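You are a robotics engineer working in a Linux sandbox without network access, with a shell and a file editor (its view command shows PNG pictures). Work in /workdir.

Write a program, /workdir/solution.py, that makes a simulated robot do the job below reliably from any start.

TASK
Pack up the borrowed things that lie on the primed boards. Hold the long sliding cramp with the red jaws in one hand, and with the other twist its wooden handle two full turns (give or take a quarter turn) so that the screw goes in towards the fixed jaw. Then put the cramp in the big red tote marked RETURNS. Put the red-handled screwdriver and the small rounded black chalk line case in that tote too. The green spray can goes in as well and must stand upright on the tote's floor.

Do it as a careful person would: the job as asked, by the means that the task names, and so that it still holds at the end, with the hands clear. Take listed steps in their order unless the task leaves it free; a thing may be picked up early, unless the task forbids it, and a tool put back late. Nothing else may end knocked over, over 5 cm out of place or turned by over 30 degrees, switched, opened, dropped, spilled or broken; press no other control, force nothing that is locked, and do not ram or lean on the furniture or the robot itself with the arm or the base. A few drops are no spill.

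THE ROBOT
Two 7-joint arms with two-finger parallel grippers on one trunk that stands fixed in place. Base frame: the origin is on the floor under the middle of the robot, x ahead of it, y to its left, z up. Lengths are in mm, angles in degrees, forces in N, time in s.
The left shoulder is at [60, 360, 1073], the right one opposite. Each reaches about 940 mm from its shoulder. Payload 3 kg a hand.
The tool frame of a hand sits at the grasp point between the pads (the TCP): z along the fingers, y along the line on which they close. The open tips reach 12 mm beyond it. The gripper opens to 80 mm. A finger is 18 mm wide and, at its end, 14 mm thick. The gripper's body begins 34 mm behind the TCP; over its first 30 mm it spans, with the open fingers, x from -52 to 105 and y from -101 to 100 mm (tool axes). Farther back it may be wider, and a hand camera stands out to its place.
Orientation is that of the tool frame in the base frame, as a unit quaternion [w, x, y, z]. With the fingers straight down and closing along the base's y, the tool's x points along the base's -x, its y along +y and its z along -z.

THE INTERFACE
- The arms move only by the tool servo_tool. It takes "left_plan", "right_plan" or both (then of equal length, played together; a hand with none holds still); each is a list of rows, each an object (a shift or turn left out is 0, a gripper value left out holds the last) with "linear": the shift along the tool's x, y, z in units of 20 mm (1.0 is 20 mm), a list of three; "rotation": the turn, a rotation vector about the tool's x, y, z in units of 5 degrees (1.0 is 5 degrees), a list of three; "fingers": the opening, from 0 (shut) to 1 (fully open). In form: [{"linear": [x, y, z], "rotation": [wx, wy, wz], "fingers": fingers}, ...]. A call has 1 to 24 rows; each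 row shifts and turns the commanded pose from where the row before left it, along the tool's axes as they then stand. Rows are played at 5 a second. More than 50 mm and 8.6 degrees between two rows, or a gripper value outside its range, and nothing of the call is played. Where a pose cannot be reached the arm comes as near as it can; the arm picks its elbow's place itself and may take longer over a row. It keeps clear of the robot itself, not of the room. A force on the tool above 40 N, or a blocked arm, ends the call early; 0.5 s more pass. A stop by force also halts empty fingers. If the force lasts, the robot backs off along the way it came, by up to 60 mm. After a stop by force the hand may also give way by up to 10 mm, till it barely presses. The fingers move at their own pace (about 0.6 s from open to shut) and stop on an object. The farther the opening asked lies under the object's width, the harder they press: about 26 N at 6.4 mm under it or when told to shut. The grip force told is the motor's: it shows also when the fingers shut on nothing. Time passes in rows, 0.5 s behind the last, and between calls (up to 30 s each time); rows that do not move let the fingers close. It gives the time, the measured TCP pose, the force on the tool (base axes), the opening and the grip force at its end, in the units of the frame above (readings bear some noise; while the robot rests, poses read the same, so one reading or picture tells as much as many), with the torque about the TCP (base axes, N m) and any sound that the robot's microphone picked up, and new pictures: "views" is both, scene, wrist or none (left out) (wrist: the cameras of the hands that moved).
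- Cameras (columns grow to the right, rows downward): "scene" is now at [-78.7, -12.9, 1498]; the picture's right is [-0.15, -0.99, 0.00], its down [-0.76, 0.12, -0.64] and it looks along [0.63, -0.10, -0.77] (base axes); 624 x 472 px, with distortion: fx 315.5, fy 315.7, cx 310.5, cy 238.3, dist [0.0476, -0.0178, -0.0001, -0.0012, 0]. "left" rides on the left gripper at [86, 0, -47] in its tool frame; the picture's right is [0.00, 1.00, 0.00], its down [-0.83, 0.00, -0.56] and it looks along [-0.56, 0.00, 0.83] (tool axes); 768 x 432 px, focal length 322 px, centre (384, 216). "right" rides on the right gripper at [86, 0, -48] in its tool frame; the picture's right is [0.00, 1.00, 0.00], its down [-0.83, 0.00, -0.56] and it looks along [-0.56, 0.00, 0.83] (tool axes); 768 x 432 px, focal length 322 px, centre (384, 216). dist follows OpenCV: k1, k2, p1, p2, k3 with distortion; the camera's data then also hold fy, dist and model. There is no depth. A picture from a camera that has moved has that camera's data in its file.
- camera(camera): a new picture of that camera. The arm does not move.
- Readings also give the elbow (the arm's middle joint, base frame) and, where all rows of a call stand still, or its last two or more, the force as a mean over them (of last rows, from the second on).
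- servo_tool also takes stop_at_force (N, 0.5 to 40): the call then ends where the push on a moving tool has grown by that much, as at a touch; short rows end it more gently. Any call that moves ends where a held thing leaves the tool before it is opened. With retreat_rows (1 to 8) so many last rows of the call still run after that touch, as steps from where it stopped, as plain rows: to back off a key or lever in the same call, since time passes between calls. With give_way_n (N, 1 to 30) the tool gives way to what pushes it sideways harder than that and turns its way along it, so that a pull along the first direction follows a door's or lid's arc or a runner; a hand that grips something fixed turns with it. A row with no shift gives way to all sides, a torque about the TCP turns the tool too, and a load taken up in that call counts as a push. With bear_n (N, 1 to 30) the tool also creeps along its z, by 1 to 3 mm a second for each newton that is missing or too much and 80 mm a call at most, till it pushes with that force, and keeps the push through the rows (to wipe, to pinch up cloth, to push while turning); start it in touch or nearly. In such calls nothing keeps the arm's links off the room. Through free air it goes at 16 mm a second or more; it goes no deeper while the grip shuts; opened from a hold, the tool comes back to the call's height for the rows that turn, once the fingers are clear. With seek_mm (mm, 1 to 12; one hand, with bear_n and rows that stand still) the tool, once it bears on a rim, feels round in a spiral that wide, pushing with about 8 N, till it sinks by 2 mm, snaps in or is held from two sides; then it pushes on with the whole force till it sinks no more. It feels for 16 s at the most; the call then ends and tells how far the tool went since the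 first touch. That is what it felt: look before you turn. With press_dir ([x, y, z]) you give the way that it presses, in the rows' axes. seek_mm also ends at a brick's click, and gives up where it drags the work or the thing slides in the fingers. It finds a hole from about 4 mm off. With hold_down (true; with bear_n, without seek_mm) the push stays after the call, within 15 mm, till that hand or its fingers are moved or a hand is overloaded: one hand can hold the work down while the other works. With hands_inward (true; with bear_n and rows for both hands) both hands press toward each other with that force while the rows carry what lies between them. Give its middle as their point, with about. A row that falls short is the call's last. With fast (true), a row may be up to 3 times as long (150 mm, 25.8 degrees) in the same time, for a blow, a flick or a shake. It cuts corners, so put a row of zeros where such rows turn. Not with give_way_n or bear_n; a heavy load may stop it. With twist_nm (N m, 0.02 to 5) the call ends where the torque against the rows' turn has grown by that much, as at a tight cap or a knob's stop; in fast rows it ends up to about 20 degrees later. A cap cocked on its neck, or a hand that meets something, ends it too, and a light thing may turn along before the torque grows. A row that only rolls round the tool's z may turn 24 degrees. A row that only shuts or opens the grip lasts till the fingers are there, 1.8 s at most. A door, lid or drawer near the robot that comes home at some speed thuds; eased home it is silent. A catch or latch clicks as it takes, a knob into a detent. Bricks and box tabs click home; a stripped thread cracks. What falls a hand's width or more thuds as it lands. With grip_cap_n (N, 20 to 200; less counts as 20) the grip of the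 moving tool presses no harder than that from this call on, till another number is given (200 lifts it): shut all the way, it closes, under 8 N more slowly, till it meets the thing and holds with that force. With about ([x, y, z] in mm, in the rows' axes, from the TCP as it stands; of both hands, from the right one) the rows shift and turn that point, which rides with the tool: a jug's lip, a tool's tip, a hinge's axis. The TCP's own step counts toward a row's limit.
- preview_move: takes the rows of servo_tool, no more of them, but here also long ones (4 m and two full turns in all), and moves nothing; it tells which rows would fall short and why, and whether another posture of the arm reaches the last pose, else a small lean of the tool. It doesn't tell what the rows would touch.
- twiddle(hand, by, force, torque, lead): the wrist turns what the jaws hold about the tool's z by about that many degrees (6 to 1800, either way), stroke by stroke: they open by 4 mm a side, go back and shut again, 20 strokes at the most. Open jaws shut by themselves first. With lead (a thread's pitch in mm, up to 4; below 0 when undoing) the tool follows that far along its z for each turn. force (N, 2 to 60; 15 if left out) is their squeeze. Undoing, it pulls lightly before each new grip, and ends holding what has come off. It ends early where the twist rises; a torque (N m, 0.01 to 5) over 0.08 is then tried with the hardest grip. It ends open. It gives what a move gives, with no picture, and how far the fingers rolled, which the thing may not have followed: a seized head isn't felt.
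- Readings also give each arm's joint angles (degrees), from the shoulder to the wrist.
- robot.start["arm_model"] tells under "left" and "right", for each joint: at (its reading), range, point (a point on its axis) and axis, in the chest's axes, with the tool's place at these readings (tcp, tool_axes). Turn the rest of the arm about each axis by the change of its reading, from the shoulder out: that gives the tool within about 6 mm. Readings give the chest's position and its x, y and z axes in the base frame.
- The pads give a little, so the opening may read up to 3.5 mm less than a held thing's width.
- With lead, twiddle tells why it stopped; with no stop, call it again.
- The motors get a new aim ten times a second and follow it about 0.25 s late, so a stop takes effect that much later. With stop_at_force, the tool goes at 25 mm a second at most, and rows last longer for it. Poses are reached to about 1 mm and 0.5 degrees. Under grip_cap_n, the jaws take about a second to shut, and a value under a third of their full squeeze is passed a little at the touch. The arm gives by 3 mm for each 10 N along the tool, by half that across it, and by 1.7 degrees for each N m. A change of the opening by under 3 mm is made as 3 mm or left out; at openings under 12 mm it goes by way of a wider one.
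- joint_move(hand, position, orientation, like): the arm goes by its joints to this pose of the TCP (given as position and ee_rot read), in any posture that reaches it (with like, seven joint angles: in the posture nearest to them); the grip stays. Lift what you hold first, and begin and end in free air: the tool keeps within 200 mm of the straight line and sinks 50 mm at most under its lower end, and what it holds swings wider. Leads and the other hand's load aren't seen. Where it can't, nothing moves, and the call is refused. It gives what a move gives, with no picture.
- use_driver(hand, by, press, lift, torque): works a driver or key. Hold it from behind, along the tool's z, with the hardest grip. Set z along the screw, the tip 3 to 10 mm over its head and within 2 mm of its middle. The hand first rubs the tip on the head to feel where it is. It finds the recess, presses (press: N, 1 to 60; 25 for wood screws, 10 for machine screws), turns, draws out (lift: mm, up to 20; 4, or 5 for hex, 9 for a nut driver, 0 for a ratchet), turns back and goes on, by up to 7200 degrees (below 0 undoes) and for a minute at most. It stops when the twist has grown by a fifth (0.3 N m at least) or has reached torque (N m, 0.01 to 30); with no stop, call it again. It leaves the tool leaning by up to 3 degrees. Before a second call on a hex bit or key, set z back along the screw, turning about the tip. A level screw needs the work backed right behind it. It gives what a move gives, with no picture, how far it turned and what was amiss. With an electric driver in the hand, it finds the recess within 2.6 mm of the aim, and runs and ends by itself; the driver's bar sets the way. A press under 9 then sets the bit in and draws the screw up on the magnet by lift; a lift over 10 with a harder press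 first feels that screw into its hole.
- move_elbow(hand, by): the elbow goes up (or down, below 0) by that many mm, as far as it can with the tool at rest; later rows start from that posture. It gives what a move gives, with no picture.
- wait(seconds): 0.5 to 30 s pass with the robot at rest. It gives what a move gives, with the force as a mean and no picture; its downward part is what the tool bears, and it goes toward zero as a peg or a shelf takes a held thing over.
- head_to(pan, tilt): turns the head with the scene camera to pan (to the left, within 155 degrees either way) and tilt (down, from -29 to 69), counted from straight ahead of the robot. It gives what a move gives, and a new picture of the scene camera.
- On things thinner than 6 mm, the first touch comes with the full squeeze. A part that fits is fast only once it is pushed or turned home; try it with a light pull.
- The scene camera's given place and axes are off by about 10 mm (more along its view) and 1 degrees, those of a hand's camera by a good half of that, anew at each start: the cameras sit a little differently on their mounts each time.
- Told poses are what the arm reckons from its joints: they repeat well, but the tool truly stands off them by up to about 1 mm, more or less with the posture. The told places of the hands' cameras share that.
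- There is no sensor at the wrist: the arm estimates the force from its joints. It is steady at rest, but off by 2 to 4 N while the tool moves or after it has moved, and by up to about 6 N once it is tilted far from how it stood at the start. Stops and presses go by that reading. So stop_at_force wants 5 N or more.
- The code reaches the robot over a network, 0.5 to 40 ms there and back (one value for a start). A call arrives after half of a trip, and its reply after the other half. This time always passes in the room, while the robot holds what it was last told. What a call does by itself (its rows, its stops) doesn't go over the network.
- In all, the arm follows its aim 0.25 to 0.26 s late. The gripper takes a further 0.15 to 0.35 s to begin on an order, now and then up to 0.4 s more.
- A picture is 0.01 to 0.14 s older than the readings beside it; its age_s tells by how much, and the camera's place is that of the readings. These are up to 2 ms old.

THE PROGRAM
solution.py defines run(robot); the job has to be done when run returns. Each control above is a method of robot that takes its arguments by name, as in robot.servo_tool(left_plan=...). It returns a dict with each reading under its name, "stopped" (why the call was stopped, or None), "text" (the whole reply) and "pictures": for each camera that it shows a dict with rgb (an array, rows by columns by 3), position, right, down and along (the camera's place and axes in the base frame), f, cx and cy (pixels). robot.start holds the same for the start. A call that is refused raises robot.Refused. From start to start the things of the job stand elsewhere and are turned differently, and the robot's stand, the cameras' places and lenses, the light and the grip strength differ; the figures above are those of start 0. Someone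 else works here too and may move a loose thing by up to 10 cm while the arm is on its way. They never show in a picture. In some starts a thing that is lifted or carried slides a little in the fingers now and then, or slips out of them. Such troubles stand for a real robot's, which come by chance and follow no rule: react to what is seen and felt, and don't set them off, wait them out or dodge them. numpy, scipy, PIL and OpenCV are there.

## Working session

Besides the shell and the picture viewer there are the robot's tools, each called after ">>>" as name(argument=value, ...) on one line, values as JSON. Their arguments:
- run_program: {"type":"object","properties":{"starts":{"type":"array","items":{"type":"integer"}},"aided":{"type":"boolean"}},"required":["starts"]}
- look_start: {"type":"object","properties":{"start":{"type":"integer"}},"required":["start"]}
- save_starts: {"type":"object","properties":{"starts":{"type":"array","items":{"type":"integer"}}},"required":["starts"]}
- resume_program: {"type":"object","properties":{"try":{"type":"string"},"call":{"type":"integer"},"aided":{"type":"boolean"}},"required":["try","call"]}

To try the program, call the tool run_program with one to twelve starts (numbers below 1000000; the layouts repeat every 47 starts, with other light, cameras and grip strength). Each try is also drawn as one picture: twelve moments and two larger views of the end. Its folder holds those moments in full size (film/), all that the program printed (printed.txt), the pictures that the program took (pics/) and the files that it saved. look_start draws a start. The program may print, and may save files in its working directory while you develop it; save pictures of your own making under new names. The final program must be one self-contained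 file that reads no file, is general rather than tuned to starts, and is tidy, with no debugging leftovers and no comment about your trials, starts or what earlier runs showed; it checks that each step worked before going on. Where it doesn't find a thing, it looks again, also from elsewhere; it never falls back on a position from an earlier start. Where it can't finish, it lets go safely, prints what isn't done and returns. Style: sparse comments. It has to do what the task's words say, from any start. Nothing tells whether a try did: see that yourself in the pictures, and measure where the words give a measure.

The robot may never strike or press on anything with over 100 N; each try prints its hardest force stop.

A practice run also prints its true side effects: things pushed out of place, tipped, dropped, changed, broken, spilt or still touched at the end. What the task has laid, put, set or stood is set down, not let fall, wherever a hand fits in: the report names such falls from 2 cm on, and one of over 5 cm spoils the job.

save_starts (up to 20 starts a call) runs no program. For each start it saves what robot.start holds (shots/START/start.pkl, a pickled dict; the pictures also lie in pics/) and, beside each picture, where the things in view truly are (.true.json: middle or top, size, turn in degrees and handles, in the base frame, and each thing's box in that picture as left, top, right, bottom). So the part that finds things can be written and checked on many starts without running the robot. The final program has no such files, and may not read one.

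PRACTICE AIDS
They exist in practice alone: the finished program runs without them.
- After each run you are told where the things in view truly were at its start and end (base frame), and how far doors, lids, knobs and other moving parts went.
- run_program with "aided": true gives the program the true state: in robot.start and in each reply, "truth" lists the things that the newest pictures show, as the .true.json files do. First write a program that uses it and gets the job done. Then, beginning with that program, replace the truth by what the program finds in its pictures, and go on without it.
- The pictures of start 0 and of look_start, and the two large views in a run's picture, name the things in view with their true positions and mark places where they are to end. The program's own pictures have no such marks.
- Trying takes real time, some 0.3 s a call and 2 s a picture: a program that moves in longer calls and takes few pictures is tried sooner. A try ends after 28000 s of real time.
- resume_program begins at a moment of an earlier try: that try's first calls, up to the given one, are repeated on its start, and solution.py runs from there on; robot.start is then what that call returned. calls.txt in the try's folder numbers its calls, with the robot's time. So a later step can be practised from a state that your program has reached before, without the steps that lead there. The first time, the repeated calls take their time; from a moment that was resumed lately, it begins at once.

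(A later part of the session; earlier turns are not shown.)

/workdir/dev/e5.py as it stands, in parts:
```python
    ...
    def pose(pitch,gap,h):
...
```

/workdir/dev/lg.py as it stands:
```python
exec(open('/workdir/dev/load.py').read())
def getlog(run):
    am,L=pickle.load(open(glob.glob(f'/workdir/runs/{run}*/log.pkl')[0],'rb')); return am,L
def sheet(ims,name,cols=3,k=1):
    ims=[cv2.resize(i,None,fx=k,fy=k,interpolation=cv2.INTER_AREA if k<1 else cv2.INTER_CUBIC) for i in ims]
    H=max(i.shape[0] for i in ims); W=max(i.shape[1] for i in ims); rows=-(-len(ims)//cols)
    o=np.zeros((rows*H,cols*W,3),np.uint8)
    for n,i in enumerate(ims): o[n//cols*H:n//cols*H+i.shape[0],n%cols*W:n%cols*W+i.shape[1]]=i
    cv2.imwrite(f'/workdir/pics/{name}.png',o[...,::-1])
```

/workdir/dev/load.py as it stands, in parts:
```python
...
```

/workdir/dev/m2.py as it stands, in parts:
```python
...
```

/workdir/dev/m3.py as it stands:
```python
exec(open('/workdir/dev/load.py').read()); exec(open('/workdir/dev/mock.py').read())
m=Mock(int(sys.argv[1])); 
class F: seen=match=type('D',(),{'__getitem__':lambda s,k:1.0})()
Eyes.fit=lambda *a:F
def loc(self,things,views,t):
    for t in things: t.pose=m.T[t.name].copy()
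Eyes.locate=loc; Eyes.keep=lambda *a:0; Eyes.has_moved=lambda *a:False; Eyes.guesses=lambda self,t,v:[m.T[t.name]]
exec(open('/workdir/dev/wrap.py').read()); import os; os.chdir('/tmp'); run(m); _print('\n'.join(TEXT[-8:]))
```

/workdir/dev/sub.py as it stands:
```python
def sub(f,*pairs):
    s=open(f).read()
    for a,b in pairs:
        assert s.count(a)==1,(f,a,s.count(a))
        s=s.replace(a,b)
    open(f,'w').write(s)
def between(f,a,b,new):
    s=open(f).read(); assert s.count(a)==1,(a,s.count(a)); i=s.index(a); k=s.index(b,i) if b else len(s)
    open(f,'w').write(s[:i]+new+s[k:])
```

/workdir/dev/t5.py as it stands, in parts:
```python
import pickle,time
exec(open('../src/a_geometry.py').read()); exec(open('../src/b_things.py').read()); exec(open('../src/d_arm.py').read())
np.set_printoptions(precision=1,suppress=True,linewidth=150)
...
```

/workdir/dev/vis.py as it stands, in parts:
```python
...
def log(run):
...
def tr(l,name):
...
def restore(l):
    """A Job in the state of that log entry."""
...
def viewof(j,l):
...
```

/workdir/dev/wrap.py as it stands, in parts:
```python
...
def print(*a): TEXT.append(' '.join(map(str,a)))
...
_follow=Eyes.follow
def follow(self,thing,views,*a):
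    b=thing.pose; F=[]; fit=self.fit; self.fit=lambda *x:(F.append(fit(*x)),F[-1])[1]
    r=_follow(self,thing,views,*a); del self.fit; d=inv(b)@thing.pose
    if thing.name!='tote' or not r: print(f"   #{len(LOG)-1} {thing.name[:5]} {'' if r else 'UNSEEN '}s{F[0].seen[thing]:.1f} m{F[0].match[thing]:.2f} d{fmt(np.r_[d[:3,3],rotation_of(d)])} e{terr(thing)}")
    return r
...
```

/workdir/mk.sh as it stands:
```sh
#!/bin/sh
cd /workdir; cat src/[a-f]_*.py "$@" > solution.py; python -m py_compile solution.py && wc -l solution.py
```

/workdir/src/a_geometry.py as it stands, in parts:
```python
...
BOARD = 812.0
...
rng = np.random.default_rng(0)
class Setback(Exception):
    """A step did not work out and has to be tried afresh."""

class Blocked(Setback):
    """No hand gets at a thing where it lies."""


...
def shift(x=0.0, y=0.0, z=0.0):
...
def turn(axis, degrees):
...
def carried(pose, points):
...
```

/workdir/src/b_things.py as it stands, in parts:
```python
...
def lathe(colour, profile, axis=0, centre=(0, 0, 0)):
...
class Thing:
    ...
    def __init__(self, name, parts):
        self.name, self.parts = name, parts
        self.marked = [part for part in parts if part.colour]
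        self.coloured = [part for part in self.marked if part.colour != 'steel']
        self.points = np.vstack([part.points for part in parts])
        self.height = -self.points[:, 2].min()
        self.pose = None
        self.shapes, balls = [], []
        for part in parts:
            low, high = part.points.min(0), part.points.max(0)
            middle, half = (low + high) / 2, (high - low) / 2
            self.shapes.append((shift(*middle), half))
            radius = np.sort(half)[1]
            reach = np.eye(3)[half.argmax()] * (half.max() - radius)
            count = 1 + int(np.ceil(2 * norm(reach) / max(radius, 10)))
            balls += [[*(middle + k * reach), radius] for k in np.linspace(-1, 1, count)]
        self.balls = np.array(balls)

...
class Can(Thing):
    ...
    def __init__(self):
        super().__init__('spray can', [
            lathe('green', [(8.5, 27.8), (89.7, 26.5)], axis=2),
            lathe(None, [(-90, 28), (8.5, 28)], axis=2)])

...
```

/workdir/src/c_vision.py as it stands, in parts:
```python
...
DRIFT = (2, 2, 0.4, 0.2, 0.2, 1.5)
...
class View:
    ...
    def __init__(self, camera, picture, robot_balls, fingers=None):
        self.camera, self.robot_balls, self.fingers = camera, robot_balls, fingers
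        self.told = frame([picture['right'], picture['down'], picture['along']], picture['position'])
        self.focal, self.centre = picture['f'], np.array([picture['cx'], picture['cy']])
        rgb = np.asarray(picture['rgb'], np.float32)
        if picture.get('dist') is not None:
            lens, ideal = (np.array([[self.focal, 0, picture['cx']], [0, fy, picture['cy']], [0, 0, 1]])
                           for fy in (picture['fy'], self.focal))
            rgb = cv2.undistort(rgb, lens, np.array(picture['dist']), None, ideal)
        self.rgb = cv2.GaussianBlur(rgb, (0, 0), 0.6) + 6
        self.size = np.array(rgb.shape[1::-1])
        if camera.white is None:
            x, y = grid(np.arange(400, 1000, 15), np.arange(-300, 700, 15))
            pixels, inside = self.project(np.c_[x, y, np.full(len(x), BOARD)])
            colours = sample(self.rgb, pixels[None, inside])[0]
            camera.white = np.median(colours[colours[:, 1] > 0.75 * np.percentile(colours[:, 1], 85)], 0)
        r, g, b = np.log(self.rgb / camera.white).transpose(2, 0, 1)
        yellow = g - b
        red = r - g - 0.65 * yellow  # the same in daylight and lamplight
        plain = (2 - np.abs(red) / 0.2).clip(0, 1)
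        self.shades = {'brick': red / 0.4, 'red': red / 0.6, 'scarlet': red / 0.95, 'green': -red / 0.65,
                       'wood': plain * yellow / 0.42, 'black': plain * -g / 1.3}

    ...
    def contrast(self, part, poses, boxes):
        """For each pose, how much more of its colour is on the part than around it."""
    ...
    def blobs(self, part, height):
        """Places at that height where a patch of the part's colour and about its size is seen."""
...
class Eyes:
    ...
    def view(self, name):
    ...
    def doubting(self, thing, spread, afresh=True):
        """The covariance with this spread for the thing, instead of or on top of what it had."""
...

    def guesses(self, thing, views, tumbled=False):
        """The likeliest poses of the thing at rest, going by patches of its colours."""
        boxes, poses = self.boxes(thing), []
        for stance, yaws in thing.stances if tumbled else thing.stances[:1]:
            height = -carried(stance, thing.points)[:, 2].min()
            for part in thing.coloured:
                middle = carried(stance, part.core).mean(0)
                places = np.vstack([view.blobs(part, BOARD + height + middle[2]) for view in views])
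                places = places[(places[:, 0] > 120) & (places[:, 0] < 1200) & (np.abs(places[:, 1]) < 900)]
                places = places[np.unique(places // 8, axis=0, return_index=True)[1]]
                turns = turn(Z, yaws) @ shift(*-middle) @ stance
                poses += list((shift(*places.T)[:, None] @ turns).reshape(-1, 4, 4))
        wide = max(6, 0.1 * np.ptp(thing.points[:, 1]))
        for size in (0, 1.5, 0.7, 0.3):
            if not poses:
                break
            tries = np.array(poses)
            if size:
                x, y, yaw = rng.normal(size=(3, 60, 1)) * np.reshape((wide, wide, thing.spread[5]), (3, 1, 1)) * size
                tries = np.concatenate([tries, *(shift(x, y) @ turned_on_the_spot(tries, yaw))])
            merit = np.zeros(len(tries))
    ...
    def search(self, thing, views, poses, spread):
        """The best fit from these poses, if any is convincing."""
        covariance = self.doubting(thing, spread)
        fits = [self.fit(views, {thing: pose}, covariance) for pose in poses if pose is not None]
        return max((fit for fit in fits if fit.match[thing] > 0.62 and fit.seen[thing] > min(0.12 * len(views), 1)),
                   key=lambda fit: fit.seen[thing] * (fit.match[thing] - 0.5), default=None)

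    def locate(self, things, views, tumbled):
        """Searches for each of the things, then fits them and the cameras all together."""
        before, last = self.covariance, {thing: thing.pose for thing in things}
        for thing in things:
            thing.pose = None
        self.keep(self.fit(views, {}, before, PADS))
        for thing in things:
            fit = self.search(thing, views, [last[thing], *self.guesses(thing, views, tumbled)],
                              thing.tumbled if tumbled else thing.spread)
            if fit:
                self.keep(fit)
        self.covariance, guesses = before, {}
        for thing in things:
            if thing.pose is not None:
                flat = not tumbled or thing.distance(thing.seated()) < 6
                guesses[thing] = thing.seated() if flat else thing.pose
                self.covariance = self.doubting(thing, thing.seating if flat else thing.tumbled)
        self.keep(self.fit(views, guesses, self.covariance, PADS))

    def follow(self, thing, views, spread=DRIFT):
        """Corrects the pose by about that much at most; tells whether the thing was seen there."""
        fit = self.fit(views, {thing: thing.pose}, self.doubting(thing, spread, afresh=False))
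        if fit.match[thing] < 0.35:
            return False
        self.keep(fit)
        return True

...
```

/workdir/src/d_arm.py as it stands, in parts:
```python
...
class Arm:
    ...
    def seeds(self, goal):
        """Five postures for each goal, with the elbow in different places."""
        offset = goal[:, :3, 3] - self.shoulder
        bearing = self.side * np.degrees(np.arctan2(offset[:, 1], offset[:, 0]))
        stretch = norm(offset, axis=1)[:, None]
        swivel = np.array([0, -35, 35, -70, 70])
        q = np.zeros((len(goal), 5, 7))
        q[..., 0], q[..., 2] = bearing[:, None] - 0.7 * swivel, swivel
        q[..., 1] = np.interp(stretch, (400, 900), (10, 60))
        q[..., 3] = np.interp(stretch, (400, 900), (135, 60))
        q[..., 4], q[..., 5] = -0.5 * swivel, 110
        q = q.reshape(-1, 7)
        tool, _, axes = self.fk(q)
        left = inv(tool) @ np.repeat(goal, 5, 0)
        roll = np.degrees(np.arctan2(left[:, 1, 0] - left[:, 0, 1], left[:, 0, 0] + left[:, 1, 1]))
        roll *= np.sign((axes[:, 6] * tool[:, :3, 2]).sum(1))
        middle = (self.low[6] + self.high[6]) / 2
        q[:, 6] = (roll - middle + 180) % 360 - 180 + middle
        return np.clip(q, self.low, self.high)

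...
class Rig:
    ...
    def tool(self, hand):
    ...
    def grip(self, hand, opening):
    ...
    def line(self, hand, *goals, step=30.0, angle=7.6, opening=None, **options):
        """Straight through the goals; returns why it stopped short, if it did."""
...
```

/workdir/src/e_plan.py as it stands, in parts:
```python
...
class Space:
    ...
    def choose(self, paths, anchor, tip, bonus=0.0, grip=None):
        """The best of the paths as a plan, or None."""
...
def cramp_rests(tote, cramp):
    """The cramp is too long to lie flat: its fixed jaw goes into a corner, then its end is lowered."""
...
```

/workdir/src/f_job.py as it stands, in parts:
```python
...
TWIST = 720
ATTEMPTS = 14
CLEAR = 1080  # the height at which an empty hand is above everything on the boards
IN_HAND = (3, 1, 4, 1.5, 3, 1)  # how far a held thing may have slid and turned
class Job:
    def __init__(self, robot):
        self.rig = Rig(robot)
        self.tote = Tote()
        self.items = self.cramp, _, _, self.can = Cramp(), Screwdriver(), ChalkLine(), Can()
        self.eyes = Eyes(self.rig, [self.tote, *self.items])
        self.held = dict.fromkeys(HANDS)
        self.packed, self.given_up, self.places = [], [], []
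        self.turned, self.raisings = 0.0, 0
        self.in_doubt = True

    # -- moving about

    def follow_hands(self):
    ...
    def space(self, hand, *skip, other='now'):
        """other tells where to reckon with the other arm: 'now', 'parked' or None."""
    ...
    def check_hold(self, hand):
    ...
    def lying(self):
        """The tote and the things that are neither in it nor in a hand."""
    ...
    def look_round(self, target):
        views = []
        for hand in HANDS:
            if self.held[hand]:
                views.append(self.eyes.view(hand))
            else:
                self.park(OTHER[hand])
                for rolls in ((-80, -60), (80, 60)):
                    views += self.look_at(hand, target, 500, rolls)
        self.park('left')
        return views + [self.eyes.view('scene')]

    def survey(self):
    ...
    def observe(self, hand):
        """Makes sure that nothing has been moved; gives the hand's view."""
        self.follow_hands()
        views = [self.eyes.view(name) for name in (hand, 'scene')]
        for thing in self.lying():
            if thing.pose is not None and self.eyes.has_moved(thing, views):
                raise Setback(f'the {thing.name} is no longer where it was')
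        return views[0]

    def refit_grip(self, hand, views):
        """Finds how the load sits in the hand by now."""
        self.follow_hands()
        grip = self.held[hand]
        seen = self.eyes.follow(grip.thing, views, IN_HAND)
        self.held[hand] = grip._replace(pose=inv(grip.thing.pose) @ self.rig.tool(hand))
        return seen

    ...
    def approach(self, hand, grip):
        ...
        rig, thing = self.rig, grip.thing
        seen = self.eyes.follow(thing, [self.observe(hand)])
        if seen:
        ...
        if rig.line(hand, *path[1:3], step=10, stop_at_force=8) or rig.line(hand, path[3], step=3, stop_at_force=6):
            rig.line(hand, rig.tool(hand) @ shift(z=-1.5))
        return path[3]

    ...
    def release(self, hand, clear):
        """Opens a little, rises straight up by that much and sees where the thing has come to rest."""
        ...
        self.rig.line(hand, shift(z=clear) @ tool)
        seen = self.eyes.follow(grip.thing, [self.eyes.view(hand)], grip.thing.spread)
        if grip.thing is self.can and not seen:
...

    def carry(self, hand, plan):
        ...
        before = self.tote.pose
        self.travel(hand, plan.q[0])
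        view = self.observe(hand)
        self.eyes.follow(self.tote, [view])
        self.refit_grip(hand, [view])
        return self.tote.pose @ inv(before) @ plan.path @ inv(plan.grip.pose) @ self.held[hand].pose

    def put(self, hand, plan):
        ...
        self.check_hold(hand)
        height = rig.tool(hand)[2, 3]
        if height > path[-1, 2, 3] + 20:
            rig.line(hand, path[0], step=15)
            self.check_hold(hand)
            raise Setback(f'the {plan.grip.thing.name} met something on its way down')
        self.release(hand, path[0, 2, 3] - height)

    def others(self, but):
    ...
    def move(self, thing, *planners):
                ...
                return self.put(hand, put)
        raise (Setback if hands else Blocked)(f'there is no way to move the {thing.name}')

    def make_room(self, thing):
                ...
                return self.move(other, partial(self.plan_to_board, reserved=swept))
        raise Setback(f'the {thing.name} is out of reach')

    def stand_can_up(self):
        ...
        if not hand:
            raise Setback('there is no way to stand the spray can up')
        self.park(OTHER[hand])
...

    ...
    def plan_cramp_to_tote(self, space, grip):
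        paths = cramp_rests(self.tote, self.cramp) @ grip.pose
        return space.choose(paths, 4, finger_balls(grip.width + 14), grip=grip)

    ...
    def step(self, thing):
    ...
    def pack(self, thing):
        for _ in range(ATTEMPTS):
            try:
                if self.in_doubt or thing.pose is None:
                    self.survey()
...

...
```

```bash
cd /workdir; export OMP_NUM_THREADS=1 OPENBLAS_NUM_THREADS=1; cat > /tmp/e.py <<'E'
exec(open('/workdir/dev/sub.py').read())
sub('src/a_geometry.py',
('''class Blocked(Setback):
''','''class Impasse(Setback):
    """No way was found to do a step."""


class Blocked(Impasse):
'''))
sub('src/b_things.py',
("""        self.marked = [part for part in parts if part.colour]
""","""        self.labels = [part for part in parts if part.colour == 'pale']  # too faint to measure by
        self.marked = [part for part in parts if part.colour and part not in self.labels]
"""),
("lathe(None, [(-90, 28), (8.5, 28)], axis=2)","lathe('pale', [(-90, 28), (8.5, 28)], axis=2)"))
sub('src/c_vision.py',
("""'wood': plain * yellow / 0.42, 'black': plain * -g / 1.3}""","""'wood': plain * yellow / 0.42, 'black': plain * -g / 1.3, 'pale': (b - r) / 0.35}"""),
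("""                for part in thing.coloured:
                    merit += view""","""                for part in thing.coloured + thing.labels:
                    merit += view"""),
("""        covariance = self.doubting(thing, spread)
        fits = [self.fit(views, {thing: pose}, covariance) for pose in poses if pose is not None]
        return max((fit for fit in fits if fit.match[thing] > 0.62 and fit.seen[thing] > min(0.12 * len(views), 1)),
                   key=lambda fit: fit.seen[thing] * (fit.match[thing] - 0.5), default=None)
""","""        def merit(fit):
            labels = sum(view.contrast(part, fit.poses[thing][None], [])[0] for view in views for part in thing.labels)
            return fit.seen[thing] * (fit.match[thing] - 0.5) + labels / 4

        covariance = self.doubting(thing, spread)
        fits = [self.fit(views, {thing: pose}, covariance) for pose in poses if pose is not None]
        fits = [fit for fit in fits if fit.match[thing] > 0.62 and fit.seen[thing] > min(0.12 * len(views), 1)]
        return max(fits, key=merit, default=None)
"""),
("""    def follow(self, thing, views, spread=DRIFT):
        \"\"\"Corrects the pose by about that much at most; tells whether the thing was seen there.\"\"\"
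        fit = self.fit(views, {thing: thing.pose}, self.doubting(thing, spread, afresh=False))
        if fit.match[thing] < 0.35:
            return False
""","""    def follow(self, thing, views, spread=DRIFT, drops=(0,)):
        \"\"\"Corrects the pose, or one lower by a drop, by about that spread; tells whether the thing was seen there.\"\"\"
        covariance = self.doubting(thing, spread, afresh=False)
        fits = {drop: self.fit(views, {thing: shift(z=-drop) @ thing.pose}, covariance) for drop in drops}
        fit = fits[max(drops, key=lambda drop: fits[drop].match[thing] - drop / 300)]
        if fit.match[thing] < 0.28:
            return False
"""))
sub('src/d_arm.py',
("swivel = np.array([0, -35, 35, -70, 70])","swivel = np.array([0, -35, 35, -70, 70]) + rng.uniform(-15, 15, (len(goal), 1))"))
sub('src/f_job.py',
("ATTEMPTS = 14\n","PATIENCE = 32  # with one thing: a step takes 1 of it, a setback 2, an impasse 7\n"),
('''gives the hand's view."""
        self.follow_hands()''','''gives the views of the hand and the head."""
        self.follow_hands()'''),
("        return views[0]\n","        return views\n"),
("seen = self.eyes.follow(grip.thing, views, IN_HAND)","seen = self.eyes.follow(grip.thing, views, IN_HAND, (0, 12, 24, 36))"),
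("seen = self.eyes.follow(thing, [self.observe(hand)])","seen = self.eyes.follow(thing, self.observe(hand)[:1])"),
("""            rig.line(hand, rig.tool(hand) @ shift(z=-1.5))
        return path[3]""","""            rig.line(hand, rig.tool(hand) @ shift(z=-1))
        return path[3]"""),
("[self.eyes.view(hand)], grip.thing.spread)","[self.eyes.view(hand)], grip.thing.tumbled)"),
("""        view = self.observe(hand)
        self.eyes.follow(self.tote, [view])
        self.refit_grip(hand, [view])
""","""        views = self.observe(hand)
        self.eyes.follow(self.tote, views[:1])
        self.refit_grip(hand, views)
"""),
("""        height = rig.tool(hand)[2, 3]
        if height > path[-1, 2, 3] + 20:
            rig.line(hand, path[0], step=15)
            self.check_hold(hand)
            raise Setback(f'the {plan.grip.thing.name} met something on its way down')
        self.release(hand, path[0, 2, 3] - height)
""","""        thing, height = plan.grip.thing, rig.tool(hand)[2, 3]
        if height > path[-1, 2, 3] + 8:
            self.refit_grip(hand, [self.eyes.view(name) for name in (hand, 'scene')])
            if thing.pose[2, 3] > (plan.path[-1] @ inv(plan.grip.pose))[2, 3] + 12:
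                rig.line(hand, path[0], step=15)
                self.check_hold(hand)
                raise Setback(f'the {thing.name} met something on its way down')
        self.release(hand, path[0, 2, 3] - height)
"""),
("raise (Setback if hands else Blocked)","raise (Impasse if hands else Blocked)"),
("raise Setback(f'the {thing.name} is out of reach')","raise Impasse(f'the {thing.name} is out of reach')"),
("raise Setback('there is no way to stand the spray can up')","raise Impasse('there is no way to stand the spray can up')"),
("""        paths = cramp_rests(self.tote, self.cramp) @ grip.pose
        return space.choose(paths, 4,""","""        paths = np.repeat(cramp_rests(self.tote, self.cramp) @ grip.pose, 3, 0)
        return space.choose(paths, 4,"""),
("""        for _ in range(ATTEMPTS):
            try:
""","""        patience = PATIENCE
        while patience > 0:
            patience -= 1
            try:
"""),
("""                self.in_doubt = True

    def let_go""","""                patience -= 6 if isinstance(setback, Impasse) else 1
                self.in_doubt = True

    def let_go"""))
sub('dev/wrap.py',("self.fit=lambda *x:(F.append(fit(*x)),F[-1])[1]","self.fit=lambda *x:(F.append(fit(*x)),F[-1])[1]"),
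("r=_follow(self,thing,views,*a); del self.fit;","r=_follow(self,thing,views,*a); del self.fit; F=[f for f in F if f.poses[thing] is thing.pose]+F;"))
E
python /tmp/e.py && ./mk.sh; cat > dev/v15.py <<'E'
exec(open('/workdir/dev/vis.py').read())
run=sys.argv[1]; L=log(run); i=7
while i<len(L):
    if L[i]['tag']!='survey' or i<8: i+=1; continue
    k=i
    while L[k]['cam']!='scene': k+=1
    j,N=restore(L[i]); can=j.can; x=next((tr(l,'spray can') for l in L[i:k+1] if tr(l,'spray can')),None)
    if can in j.lying() and x and (x['tilt']>10 or len(sys.argv)>2):
        V=[viewof(j,l) for l in L[i:k+1]]; can.pose=None; j.eyes.locate([can],V,True)
        print(i,x['tilt'],None if can.pose is None else can.pose[:3,3]-x['centre'],None if can.pose is None else can.pose[:3,2])
    i=k+1
E
python dev/v15.py 021_start47 & python dev/v15.py 021_start84 all | head -8; wait
```

```text
1548 solution.py
101 90 [ 27.3 -21.1 -47.4] [ 0.3 -0.3  0.9]
106 90 [ 2.2 -0.6 -2.9] [ 0.8 -0.7  0. ]
111 90 [ 3.1 -1.2 -6.1] [ 0.8 -0.7  0.1]
116 90 [ 2.9 -0.4 -3. ] [ 0.8 -0.7  0. ]
121 90 [ 2.5 -0.2 -1.3] [ 0.8 -0.7  0. ]
126 90 [ 2.5 -0.4 -2.1] [ 0.8 -0.7  0. ]
131 90 [ 2.2 -0.4 -0.6] [ 0.8 -0.7 -0. ]
136 90 [ 2.1 -0.8 -2.1] [ 0.8 -0.7  0. ]
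141 90 [ 2.5 -0.5 -1.5] [ 0.8 -0.7 -0. ]
11 0 [ 1.2  0.  -0.1] [0. 0. 1.]
19 0 [ 1.2 -0.2 -0.1] [0. 0. 1.]
27 0 [ 1.  -0.2  0.1] [0. 0. 1.]
35 0 [ 1.1 -0.5 -0.1] [0. 0. 1.]
43 0 [ 0.9 -0.6  0.1] [0. 0. 1.]
51 0 [ 0.9 -0.5 -0.1] [0. 0. 1.]
59 0 [ 1.2 -0.5  0.3] [0. 0. 1.]
67 0 [ 1.  -0.2 -0.2] [0. 0. 1.]
```

```bash
cd /workdir; export OMP_NUM_THREADS=1; cat > /tmp/g.py <<'E'
exec(open('/workdir/dev/vis.py').read())
L=log('021_start47')
for i in (101,106):
  for rep in range(2):
    j,N=restore(L[i]); can=j.can; x=tr(L[i],'spray can'); V=[viewof(j,l) for l in L[i:i+5]]; can.pose=None; E=j.eyes
    cov=E.doubting(can,can.tumbled); print(i)
    for p in E.guesses(can,V,True):
        f=E.fit(V,{can:p},cov); P=f.poses[can]
        print('  ',p[:3,3]-x['centre'],p[:3,2],'->',P[:3,3]-x['centre'],P[:3,2],f'{f.seen[can]:.2f} {f.match[can]:.2f}',np.array([v.contrast(can.labels[0],P[None],[])[0] for v in V]))
E
python /tmp/g.py
```

```text
101
   [ 38.4 -38.9  58. ] [0. 0. 1.] -> [ 28.5 -21.5 -45.7] [ 0.3 -0.2  0.9] 4.05 0.67 [ 0.2  0.2 -0.3  0.2  0. ]
   [ 47.9 -27.5  58. ] [0. 0. 1.] -> [ 22.1 -16.6  30. ] [ 0.1 -0.1  1. ] 4.68 0.20 [ 0.6  0.6  0.3  0.6 -0.2]
   [ 18.6 -16.9  58. ] [0. 0. 1.] -> [ 27.4 -17.7  21.9] [ 0.1 -0.1  1. ] 4.60 0.23 [ 0.5  0.5  0.2  0.5 -0.2]
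   [ 12.  -11.2  58. ] [0. 0. 1.] -> [ 61.  -50.4   4.3] [-0.3  0.3  0.9] 4.42 0.46 [ 0.6  0.6  0.8  0.6 -0.3]
101
   [ 40.1 -40.4  58. ] [0. 0. 1.] -> [ 28.1 -22.2 -45.9] [ 0.3 -0.2  0.9] 4.07 0.64 [ 0.3  0.3 -0.2  0.3 -0. ]
   [ 42.2 -36.1  58. ] [0. 0. 1.] -> [ 27.2 -22.  -45.2] [ 0.3 -0.2  0.9] 4.05 0.64 [ 0.4  0.4 -0.2  0.4 -0. ]
   [ 14.5 -13.4  58. ] [0. 0. 1.] -> [ 32.8 -19.4  34.2] [-0.  0.  1.] 4.67 0.26 [ 0.4  0.4  0.5  0.4 -0.3]
   [ -0.2 -17.8  -4. ] [ 0.8 -0.6  0. ] -> [ 2.8 -1.2 -1.8] [ 0.8 -0.7  0. ] 3.72 0.86 [ 0.6  0.6 -0.1  0.6 -0.1]
106
   [ -1.6 -15.7  -4. ] [ 0.8 -0.6  0. ] -> [ 2.  -0.7 -1.6] [ 0.8 -0.7 -0. ] 3.98 0.78 [ 0.6  0.6  0.3  0.6 -0.1]
   [ 38.7 -42.7  58. ] [0. 0. 1.] -> [ 52.  -45.7  14.1] [-0.2  0.2  1. ] 4.61 0.26 [ 0.6  0.6  0.7  0.8 -0.4]
   [ 19.3 -31.4  -4. ] [ 0.8 -0.6  0. ] -> [ 14.  -11.8  -4.3] [ 0.8 -0.6  0. ] 3.25 0.56 [ 0.6  0.7  0.3  0.7 -0.1]
   [ 32.8 -37.4  58. ] [0. 0. 1.] -> [ 54.2 -46.2   6.9] [-0.2  0.2  1. ] 4.41 0.25 [ 0.6  0.5  0.6  0.8 -0.5]
106
   [ -4.6 -14.6  -4. ] [ 0.8 -0.6  0. ] -> [ 1.9 -0.7 -1.2] [ 0.8 -0.7 -0. ] 3.98 0.78 [ 0.6  0.6  0.3  0.6 -0.1]
   [ 16.4 -30.1  -4. ] [ 0.8 -0.6  0. ] -> [ 3.  -1.2 -6.4] [ 0.8 -0.7  0.1] 3.93 0.78 [ 0.6  0.6  0.2  0.7 -0.1]
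   [ 37.9 -39.5  58. ] [0. 0. 1.] -> [ 50.9 -45.7  12.1] [-0.1  0.2  1. ] 4.64 0.23 [ 0.8  0.6  0.6  0.9 -0.4]
   [ 32.8 -36.9  58. ] [0. 0. 1.] -> [ 54.8 -46.5   5.8] [-0.2  0.2  1. ] 4.40 0.26 [ 0.6  0.4  0.6  0.8 -0.5]
```

```bash
cd /workdir; export OMP_NUM_THREADS=1 OPENBLAS_NUM_THREADS=1; cat > /tmp/e.py <<'E'
exec(open('/workdir/dev/sub.py').read())
sub('src/c_vision.py',
("""    def guesses(self, thing, views, tumbled=False):
        \"\"\"The likeliest poses of the thing at rest, going by patches of its colours.\"\"\"
        boxes, poses = self.boxes(thing), []
        for stance, yaws in thing.stances if tumbled else thing.stances[:1]:
            height = -carried(stance, thing.points)[:, 2].min()
            for part in thing.coloured:
                middle = carried(stance, part.core).mean(0)
                places = np.vstack([view.blobs(part, BOARD + height + middle[2]) for view in views])
                places = places[(places[:, 0] > 120) & (places[:, 0] < 1200) & (np.abs(places[:, 1]) < 900)]
                places = places[np.unique(places // 8, axis=0, return_index=True)[1]]
                turns = turn(Z, yaws) @ shift(*-middle) @ stance
                poses += list((shift(*places.T)[:, None] @ turns).reshape(-1, 4, 4))
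""","""    def guesses(self, thing, views, stance=0):
        \"\"\"The likeliest poses of the thing in one of its stances, going by patches of its colours.\"\"\"
        boxes, poses, (resting, yaws) = self.boxes(thing), [], thing.stances[stance]
        height = -carried(resting, thing.points)[:, 2].min()
        for part in thing.coloured:
            middle = carried(resting, part.core).mean(0)
            places = np.vstack([view.blobs(part, BOARD + height + middle[2]) for view in views])
            places = places[(places[:, 0] > 120) & (places[:, 0] < 1200) & (np.abs(places[:, 1]) < 900)]
            places = places[np.unique(places // 8, axis=0, return_index=True)[1]]
            turns = turn(Z, yaws) @ shift(*-middle) @ resting
            poses += list((shift(*places.T)[:, None] @ turns).reshape(-1, 4, 4))
"""),
("""        fits = [fit for fit in fits if fit.match[thing] > 0.62 and fit.seen[thing] > min(0.12 * len(views), 1)]
""","""        fits = [fit for fit in fits if fit.match[thing] > 0.62 and fit.seen[thing] > min(0.12 * len(views), 1)
                and carried(fit.poses[thing], thing.points)[:, 2].min() > BOARD - 50]
"""),
("""            fit = self.search(thing, views, [last[thing], *self.guesses(thing, views, tumbled)],
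                              thing.tumbled if tumbled else thing.spread)
""","""            stances = range(len(thing.stances) if tumbled else 1)
            poses = [pose for stance in stances for pose in self.guesses(thing, views, stance)]
            fit = self.search(thing, views, [last[thing], *poses], thing.tumbled if tumbled else thing.spread)
"""))
E
python /tmp/e.py && ./mk.sh; (python dev/v15.py 021_start47; python dev/v15.py 021_start47 | head -2) > /tmp/a.txt & python dev/m2.py 25 30 44 29 40 17 11 > /tmp/b.txt; wait; cat /tmp/a.txt /tmp/b.txt
```

```text
1549 solution.py
101 90 [ 2.8 -1.3 -3.3] [ 0.8 -0.7  0. ]
106 90 [ 3.1 -0.9 -6.1] [ 0.8 -0.7  0.1]
111 90 [ 3.1 -1.3 -5.8] [ 0.8 -0.7  0.1]
116 90 [ 2.8 -0.4 -2.5] [ 0.8 -0.7  0. ]
121 90 [ 2.2 -0.4 -1.1] [ 0.8 -0.7 -0. ]
126 90 [ 2.5 -0.5 -2.5] [ 0.8 -0.7  0. ]
131 90 [ 2.3 -0.6 -1.5] [ 0.8 -0.7 -0. ]
136 90 [ 2.3 -0.7 -2. ] [ 0.8 -0.7  0. ]
141 90 [ 2.5 -0.6 -1.8] [ 0.8 -0.7 -0. ]
101 90 [ 2.8 -1.3 -3.3] [ 0.8 -0.7  0. ]
106 90 [ 3.1 -0.9 -6.1] [ 0.8 -0.7  0.1]
25 L:cra15 R:cra28 R:scr0 L:cha15 R:cha30 R:spr20  69s 
30 L:cra42 R:cra20 L:spr0 R:scr30 R:cha15 R:spr20  36s 
44 R:cra28 R:scr30 R:cha30 L:spr35  21s 
29 L:cra15 R:cra28 R:scr0 L:spr0 L:cha40 R:cha30 R:spr20  66s 
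40 R:cra28 R:scr30 R:cha15 L:spr65  32s 
17 R:cra28 L:scr30 R:scr0 L:cha15 R:cha30 L:spr0 R:spr20  76s 
11 R:cra28 R:scr0 L:spr0 L:cha30 R:cha15 R:spr20  57s 
```

```bash
cd /workdir; export OMP_NUM_THREADS=1; ./mk.sh dev/wrap.py; timeout 300 python dev/m3.py 2>&1 | tail -5
```

```text
1611 solution.py
Traceback (most recent call last):
  File "/workdir/dev/m3.py", line 2, in <module>
    m=Mock(int(sys.argv[1]));
               ~~~~~~~~^^^
IndexError: list index out of range
```

>>> run_program(starts=[72,75,77,84,47,95,97,99,103,107,111,113], aided=true)

```text
start 72: the program ran to its end; ended at 465 s after 222 calls; force stops 0; side effects: none; picture: runs/022_start72/film.png
truly, at the start (base frame, mm): sliding cramp middle [450.0, 121.0, 821.0], turned -90.0 degrees; sliding cramp handle middle [422.0, -10.0, 826.0], turned to 0.0 degrees (shut 0.0, open 2880.0); returns tote middle [730.0, -260.0, 912.0], turned -90.0 degrees; screwdriver middle [582.0, 192.0, 824.0], turned -74.0 degrees; black chalk line middle [819.0, 142.0, 834.0], turned 157.0 degrees; primer spray can middle [680.0, 23.0, 902.0], turned 119.0 degrees; tote top [730.0, -260.0, 816.0], turned -90.0 degrees
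truly, at the end (base frame, mm): sliding cramp middle [749.0, -259.0, 870.0], turned 35.0 degrees; sliding cramp handle middle [865.0, -210.0, 896.0], turned to 727.4 degrees (shut 0.0, open 2880.0); returns tote middle [731.0, -259.0, 912.0], turned -90.0 degrees; screwdriver middle [799.0, -305.0, 828.0], turned 43.0 degrees; black chalk line middle [649.0, -192.0, 838.0], turned 147.0 degrees; primer spray can middle [687.0, -334.0, 906.0], turned -146.0 degrees; tote top [731.0, -259.0, 816.0], turned -90.0 degrees
truly, parts that move: sliding cramp handle turns from 0 (shut) to 2880 (open) degrees: 0 at the start, 0 to 727.4 on the way, 727.4 at the end; sliding cramp jaw slides from 0 (shut) to 205 (open) mm: -0 at the start, -0 to 1.3 on the way, 1.3 at the end; sliding cramp pad slides from 0 (shut) to 16 (open) mm: 0 at the start, 0 to 4 on the way, 4 at the end
0 setbacks

start 75: the program ran to its end; ended at 374 s after 178 calls; force stops 0; side effects: none; picture: runs/022_start75/film.png
truly, at the start (base frame, mm): sliding cramp middle [400.0, 371.0, 821.0], turned -90.0 degrees; sliding cramp handle middle [372.0, 241.0, 826.0], turned to 0.0 degrees (shut 0.0, open 2880.0); returns tote middle [680.0, -10.0, 912.0], turned -90.0 degrees; screwdriver middle [607.0, 420.0, 825.0], turned 14.0 degrees; black chalk line middle [627.0, 336.0, 834.0], turned -11.0 degrees; primer spray can middle [950.0, 270.0, 902.0], turned 31.0 degrees; tote top [680.0, -10.0, 816.0], turned -90.0 degrees
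truly, at the end (base frame, mm): sliding cramp middle [698.0, -9.0, 870.0], turned 36.0 degrees; sliding cramp handle middle [813.0, 40.0, 896.0], turned to 723.6 degrees (shut 0.0, open 2880.0); returns tote middle [680.0, -9.0, 912.0], turned -90.0 degrees; screwdriver middle [727.0, -39.0, 828.0], turned 28.0 degrees; black chalk line middle [566.0, 73.0, 838.0], turned -43.0 degrees; primer spray can middle [661.0, 84.0, 906.0], turned 113.0 degrees
truly, parts that move: sliding cramp handle turns from 0 (shut) to 2880 (open) degrees: 0 at the start, 0 to 723.6 on the way, 723.6 at the end; sliding cramp jaw slides from 0 (shut) to 205 (open) mm: -0 at the start, -0 to 1.5 on the way, 1.5 at the end; sliding cramp pad slides from 0 (shut) to 16 (open) mm: 0 at the start, 0 to 4 on the way, 4 at the end
0 setbacks

start 77: the program ran to its end; ended at 559 s after 267 calls; force stops 0; side effects: screwdriver was let fall 2 cm into its place; picture: runs/022_start77/film.png
truly, at the start (base frame, mm): sliding cramp middle [406.0, 123.0, 823.0], turned 52.0 degrees; sliding cramp handle middle [508.0, 209.0, 823.0], turned to 0.0 degrees (shut 0.0, open 2880.0); returns tote middle [730.0, -260.0, 912.0], turned -90.0 degrees; screwdriver middle [722.0, 139.0, 825.0], turned 177.0 degrees; black chalk line middle [816.0, 23.0, 834.0], turned -128.0 degrees; primer spray can middle [803.0, 219.0, 902.0], turned -72.0 degrees; tote top [730.0, -260.0, 816.0], turned -90.0 degrees; sliding cramp jaw middle [443.0, 171.0, 823.0], slid to 0.0 (shut 0.0, open 205.0)
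truly, at the end (base frame, mm): sliding cramp middle [748.0, -258.0, 870.0], turned 36.0 degrees; sliding cramp handle middle [863.0, -209.0, 896.0], turned to 728.5 degrees (shut 0.0, open 2880.0); returns tote middle [730.0, -258.0, 912.0], turned -90.0 degrees; screwdriver middle [812.0, -287.0, 828.0], turned 41.0 degrees; black chalk line middle [628.0, -175.0, 838.0], turned 134.0 degrees; primer spray can middle [713.0, -157.0, 906.0], turned 6.0 degrees; tote top [730.0, -258.0, 816.0], turned -90.0 degrees
truly, parts that move: sliding cramp handle turns from 0 (shut) to 2880 (open) degrees: 0 at the start, 0 to 728.5 on the way, 728.5 at the end; sliding cramp jaw slides from 0 (shut) to 205 (open) mm: 0 at the start, 0 to 1.5 on the way, 1.5 at the end; sliding cramp pad slides from 0 (shut) to 16 (open) mm: 0 at the start, 0 to 4 on the way, 4 at the end
0 setbacks

start 84: the program ran to its end; ended at 857 s after 429 calls; force stops 0; side effects: none; picture: runs/022_start84/film.png
truly, at the start (base frame, mm): sliding cramp middle [400.0, 221.0, 821.0], turned -90.0 degrees; sliding cramp handle middle [372.0, 90.0, 826.0], turned to 0.0 degrees (shut 0.0, open 2880.0); returns tote middle [680.0, -160.0, 912.0], turned -90.0 degrees; screwdriver middle [615.0, 161.0, 824.0], turned -95.0 degrees; black chalk line middle [886.0, 204.0, 834.0], turned 78.0 degrees; primer spray can middle [731.0, 291.0, 902.0], turned -174.0 degrees; tote top [680.0, -160.0, 816.0], turned -90.0 degrees
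truly, at the end (base frame, mm): sliding cramp middle [663.0, -160.0, 870.0], turned -144.0 degrees; sliding cramp handle middle [548.0, -208.0, 896.0], turned to 702.1 degrees (shut 0.0, open 2880.0); returns tote middle [681.0, -160.0, 912.0], turned -90.0 degrees; screwdriver middle [735.0, -232.0, 828.0], turned -149.0 degrees; black chalk line middle [683.0, -95.0, 838.0], turned -139.0 degrees; primer spray can middle [584.0, -95.0, 906.0], turned 4.0 degrees; tote top [681.0, -160.0, 816.0], turned -90.0 degrees
truly, parts that move: sliding cramp handle turns from 0 (shut) to 2880 (open) degrees: 0 at the start, 0 to 702.1 on the way, 702.1 at the end; sliding cramp jaw slides from 0 (shut) to 205 (open) mm: -0 at the start, -0 to 2.1 on the way, 2.1 at the end; sliding cramp pad slides from 0 (shut) to 16 (open) mm: 0 at the start, 0 to 3.9 on the way, 3.9 at the end
4 setbacks

start 47: the program ran to its end; ended at 621 s after 282 calls; force stops 0; side effects: none; picture: runs/022_start47/film.png
truly, at the start (base frame, mm): sliding cramp middle [401.0, 233.0, 823.0], turned 172.0 degrees; sliding cramp handle middle [275.0, 278.0, 823.0], turned to 0.0 degrees (shut 0.0, open 2880.0); returns tote middle [680.0, -210.0, 912.0], turned -90.0 degrees; screwdriver middle [665.0, 154.0, 825.0], turned 102.0 degrees; black chalk line middle [839.0, 47.0, 834.0], turned 171.0 degrees; primer spray can middle [786.0, 210.0, 902.0], turned -129.0 degrees; tote top [680.0, -210.0, 816.0], turned -90.0 degrees
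truly, at the end (base frame, mm): sliding cramp middle [663.0, -211.0, 870.0], turned -144.0 degrees; sliding cramp handle middle [547.0, -260.0, 896.0], turned to 705.5 degrees (shut 0.0, open 2880.0); returns tote middle [680.0, -211.0, 912.0], turned -90.0 degrees; screwdriver middle [708.0, -279.0, 828.0], turned -156.0 degrees; black chalk line middle [722.0, -127.0, 838.0], turned -52.0 degrees; primer spray can middle [581.0, -145.0, 906.0], turned -25.0 degrees; tote top [680.0, -211.0, 816.0], turned -90.0 degrees
truly, parts that move: sliding cramp handle turns from 0 (shut) to 2880 (open) degrees: 0 at the start, 0 to 705.6 on the way, 705.5 at the end; sliding cramp jaw slides from 0 (shut) to 205 (open) mm: 0 at the start, 0 to 1.4 on the way, 1.4 at the end; sliding cramp pad slides from 0 (shut) to 16 (open) mm: 0 at the start, 0 to 3.9 on the way, 3.9 at the end
3 setbacks

start 95: the program ran to its end; ended at 492 s after 241 calls; force stops 0; side effects: none; picture: runs/022_start95/film.png
truly, at the start (base frame, mm): sliding cramp middle [400.0, 121.0, 821.0], turned -90.0 degrees; sliding cramp handle middle [372.0, -10.0, 826.0], turned to 0.0 degrees (shut 0.0, open 2880.0); returns tote middle [680.0, -260.0, 912.0], turned -90.0 degrees; screwdriver middle [645.0, 48.0, 824.0], turned -175.0 degrees; black chalk line middle [806.0, 158.0, 834.0], turned 17.0 degrees; primer spray can middle [886.0, 6.0, 902.0], turned -161.0 degrees; tote top [680.0, -260.0, 816.0], turned -90.0 degrees
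truly, at the end (base frame, mm): sliding cramp middle [664.0, -262.0, 870.0], turned -144.0 degrees; sliding cramp handle middle [548.0, -310.0, 896.0], turned to 704.0 degrees (shut 0.0, open 2880.0); returns tote middle [682.0, -261.0, 912.0], turned -90.0 degrees; screwdriver middle [714.0, -342.0, 828.0], turned -153.0 degrees; black chalk line middle [728.0, -175.0, 838.0], turned -53.0 degrees; primer spray can middle [612.0, -169.0, 906.0], turned -30.0 degrees; tote top [682.0, -261.0, 816.0], turned -90.0 degrees
truly, parts that move: sliding cramp handle turns from 0 (shut) to 2880 (open) degrees: 0 at the start, 0 to 704 on the way, 704 at the end; sliding cramp pad slides from 0 (shut) to 16 (open) mm: 0 at the start, 0 to 3.9 on the way, 3.9 at the end; sliding cramp jaw slides from 0 (shut) to 205 (open) mm: -0 at the start, -0 to 1.5 on the way, 1.5 at the end
1 setbacks

start 97: the program ran to its end; ended at 479 s after 213 calls; force stops 0; side effects: none; picture: runs/022_start97/film.png
truly, at the start (base frame, mm): sliding cramp middle [391.0, 73.0, 823.0], turned -172.0 degrees; sliding cramp handle middle [257.0, 82.0, 823.0], turned to 0.0 degrees (shut 0.0, open 2880.0); returns tote middle [680.0, -210.0, 912.0], turned -90.0 degrees; screwdriver middle [755.0, 202.0, 825.0], turned 5.0 degrees; black chalk line middle [559.0, 216.0, 834.0], turned -172.0 degrees; primer spray can middle [714.0, 293.0, 902.0], turned -90.0 degrees; tote top [680.0, -210.0, 816.0], turned -90.0 degrees
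truly, at the end (base frame, mm): sliding cramp middle [663.0, -213.0, 870.0], turned -144.0 degrees; sliding cramp handle middle [548.0, -262.0, 896.0], turned to 722.3 degrees (shut 0.0, open 2880.0); returns tote middle [681.0, -213.0, 912.0], turned -90.0 degrees; screwdriver middle [723.0, -289.0, 828.0], turned -156.0 degrees; black chalk line middle [704.0, -128.0, 838.0], turned -66.0 degrees; primer spray can middle [619.0, -113.0, 906.0], turned 122.0 degrees; tote top [681.0, -213.0, 816.0], turned -90.0 degrees
truly, parts that move: sliding cramp handle turns from 0 (shut) to 2880 (open) degrees: 0 at the start, 0 to 722.4 on the way, 722.3 at the end; sliding cramp pad slides from 0 (shut) to 16 (open) mm: 0 at the start, 0 to 4 on the way, 4 at the end; sliding cramp jaw slides from 0 (shut) to 205 (open) mm: 0 at the start, 0 to 1.6 on the way, 1.6 at the end
0 setbacks

start 99: the program ran to its end; ended at 578 s after 280 calls; force stops 0; side effects: none; picture: runs/022_start99/film.png
truly, at the start (base frame, mm): sliding cramp middle [400.0, 171.0, 821.0], turned -90.0 degrees; sliding cramp handle middle [372.0, 41.0, 826.0], turned to 0.0 degrees (shut 0.0, open 2880.0); returns tote middle [680.0, -210.0, 912.0], turned -90.0 degrees; screwdriver middle [539.0, 225.0, 824.0], turned 108.0 degrees; black chalk line middle [902.0, 113.0, 834.0], turned 3.0 degrees; primer spray can middle [925.0, 187.0, 902.0], turned -170.0 degrees; tote top [680.0, -210.0, 816.0], turned -90.0 degrees
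truly, at the end (base frame, mm): sliding cramp middle [660.0, -211.0, 870.0], turned -144.0 degrees; sliding cramp handle middle [545.0, -259.0, 896.0], turned to 729.6 degrees (shut 0.0, open 2880.0); returns tote middle [678.0, -211.0, 912.0], turned -90.0 degrees; screwdriver middle [722.0, -273.0, 828.0], turned -150.0 degrees; black chalk line middle [990.0, 98.0, 834.0], turned 3.0 degrees; primer spray can middle [667.0, -149.0, 906.0], turned -160.0 degrees; tote top [678.0, -211.0, 816.0], turned -90.0 degrees
truly, parts that move: sliding cramp handle turns from 0 (shut) to 2880 (open) degrees: 0 at the start, 0 to 729.8 on the way, 729.6 at the end; sliding cramp jaw slides from 0 (shut) to 205 (open) mm: -0 at the start, -0 to 1.6 on the way, 1.6 at the end; sliding cramp pad slides from 0 (shut) to 16 (open) mm: 0 at the start, 0 to 4.1 on the way, 4.1 at the end
6 setbacks Not done: the chalk line is not packed as asked.

start 103: the program ran to its end; ended at 597 s after 284 calls; force stops 0; side effects: none; picture: runs/022_start103/film.png
truly, at the start (base frame, mm): sliding cramp middle [400.0, 171.0, 821.0], turned -90.0 degrees; sliding cramp handle middle [372.0, 40.0, 826.0], turned to 0.0 degrees (shut 0.0, open 2880.0); returns tote middle [680.0, -210.0, 912.0], turned -90.0 degrees; screwdriver middle [659.0, 239.0, 824.0], turned 67.0 degrees; black chalk line middle [833.0, 66.0, 834.0], turned -154.0 degrees; primer spray can middle [758.0, 207.0, 902.0], turned 79.0 degrees; tote top [680.0, -210.0, 816.0], turned -90.0 degrees
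truly, at the end (base frame, mm): sliding cramp middle [663.0, -212.0, 870.0], turned -144.0 degrees; sliding cramp handle middle [547.0, -261.0, 896.0], turned to 726.4 degrees (shut 0.0, open 2880.0); returns tote middle [680.0, -212.0, 912.0], turned -90.0 degrees; screwdriver middle [728.0, -272.0, 828.0], turned -155.0 degrees; black chalk line middle [702.0, -128.0, 838.0], turned -117.0 degrees; primer spray can middle [601.0, -135.0, 906.0], turned 89.0 degrees; tote top [680.0, -212.0, 816.0], turned -90.0 degrees
truly, parts that move: sliding cramp handle turns from 0 (shut) to 2880 (open) degrees: 0 at the start, 0 to 726.4 on the way, 726.4 at the end; sliding cramp jaw slides from 0 (shut) to 205 (open) mm: -0 at the start, -0 to 1.5 on the way, 1.5 at the end; sliding cramp pad slides from 0 (shut) to 16 (open) mm: 0 at the start, 0 to 4 on the way, 4 at the end
2 setbacks

start 107: the program ran to its end; ended at 445 s after 214 calls; force stops 0; side effects: none; picture: runs/022_start107/film.png
truly, at the start (base frame, mm): sliding cramp middle [400.0, 271.0, 821.0], turned -90.0 degrees; sliding cramp handle middle [372.0, 140.0, 826.0], turned to 0.0 degrees (shut 0.0, open 2880.0); returns tote middle [680.0, -110.0, 912.0], turned -90.0 degrees; screwdriver middle [561.0, 229.0, 824.0], turned -142.0 degrees; black chalk line middle [818.0, 252.0, 834.0], turned -115.0 degrees; primer spray can middle [950.0, 201.0, 902.0], turned -42.0 degrees; tote top [680.0, -110.0, 816.0], turned -90.0 degrees
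truly, at the end (base frame, mm): sliding cramp middle [700.0, -112.0, 870.0], turned 36.0 degrees; sliding cramp handle middle [816.0, -63.0, 896.0], turned to 723.4 degrees (shut 0.0, open 2880.0); returns tote middle [682.0, -112.0, 912.0], turned -90.0 degrees; screwdriver middle [646.0, -43.0, 828.0], turned 30.0 degrees; black chalk line middle [674.0, -196.0, 838.0], turned 83.0 degrees; primer spray can middle [759.0, -189.0, 906.0], turned -51.0 degrees; tote top [682.0, -112.0, 816.0], turned -90.0 degrees
truly, parts that move: sliding cramp handle turns from 0 (shut) to 2880 (open) degrees: 0 at the start, 0 to 723.4 on the way, 723.4 at the end; sliding cramp jaw slides from 0 (shut) to 205 (open) mm: -0 at the start, -0 to 1.2 on the way, 1.2 at the end; sliding cramp pad slides from 0 (shut) to 16 (open) mm: 0 at the start, 0 to 4 on the way, 4 at the end
1 setbacks

start 111: the program ran to its end; ended at 733 s after 337 calls; force stops 0; side effects: none; picture: runs/022_start111/film.png
truly, at the start (base frame, mm): sliding cramp middle [418.0, 211.0, 823.0], turned -54.0 degrees; sliding cramp handle middle [471.0, 89.0, 823.0], turned to 0.0 degrees (shut 0.0, open 2880.0); returns tote middle [730.0, -160.0, 912.0], turned -90.0 degrees; screwdriver middle [642.0, 261.0, 825.0], turned -81.0 degrees; black chalk line middle [836.0, 97.0, 834.0], turned 150.0 degrees; primer spray can middle [785.0, 237.0, 902.0], turned -34.0 degrees; tote top [730.0, -160.0, 816.0], turned -90.0 degrees
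truly, at the end (base frame, mm): sliding cramp middle [281.0, 143.0, 823.0], turned 79.0 degrees; sliding cramp handle middle [278.0, 272.0, 823.0], turned to 455.1 degrees (shut 0.0, open 2880.0); returns tote middle [730.0, -160.0, 912.0], turned -90.0 degrees; screwdriver middle [753.0, -173.0, 828.0], turned -27.0 degrees; black chalk line middle [777.0, -89.0, 838.0], turned -101.0 degrees; primer spray can middle [694.0, -223.0, 906.0], turned 35.0 degrees; tote top [730.0, -160.0, 816.0], turned -90.0 degrees
truly, parts that move: sliding cramp handle turns from 0 (shut) to 2880 (open) degrees: 0 at the start, 0 to 456.4 on the way, 455.1 at the end; sliding cramp jaw slides from 0 (shut) to 205 (open) mm: 0 at the start, 0 to 2.9 on the way, 2.9 at the end; sliding cramp pad slides from 0 (shut) to 16 (open) mm: 0 at the start, 0 to 2.5 on the way, 2.5 at the end
4 setbacks Not done: the handle has been turned by only 527 degrees. Not done: the cramp is not packed as asked.

start 113: the program ran to its end; ended at 578 s after 272 calls; force stops 0; side effects: none; picture: runs/022_start113/film.png
truly, at the start (base frame, mm): sliding cramp middle [379.0, 118.0, 821.0], turned -102.0 degrees; sliding cramp handle middle [324.0, -4.0, 826.0], turned to 0.0 degrees (shut 0.0, open 2880.0); returns tote middle [680.0, -260.0, 912.0], turned -90.0 degrees; screwdriver middle [555.0, 83.0, 824.0], turned -90.0 degrees; black chalk line middle [826.0, 145.0, 834.0], turned -155.0 degrees; primer spray can middle [611.0, 120.0, 902.0], turned -81.0 degrees; tote top [680.0, -260.0, 816.0], turned -90.0 degrees
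truly, at the end (base frame, mm): sliding cramp middle [663.0, -263.0, 873.0], turned -144.0 degrees; sliding cramp handle middle [548.0, -311.0, 901.0], turned to 722.8 degrees (shut 0.0, open 2880.0); returns tote middle [680.0, -262.0, 912.0], turned -90.0 degrees; screwdriver middle [728.0, -326.0, 828.0], turned -152.0 degrees; black chalk line middle [728.0, -176.0, 838.0], turned -53.0 degrees; primer spray can middle [621.0, -180.0, 906.0], turned 17.0 degrees
truly, parts that move: sliding cramp handle turns from 0 (shut) to 2880 (open) degrees: 0 at the start, 0 to 722.9 on the way, 722.8 at the end; sliding cramp pad slides from 0 (shut) to 16 (open) mm: 0 at the start, 0 to 4 on the way, 4 at the end; sliding cramp jaw slides from 0 (shut) to 205 (open) mm: -0 at the start, -0 to 1.7 on the way, 1.7 at the end
0 setbacks
```

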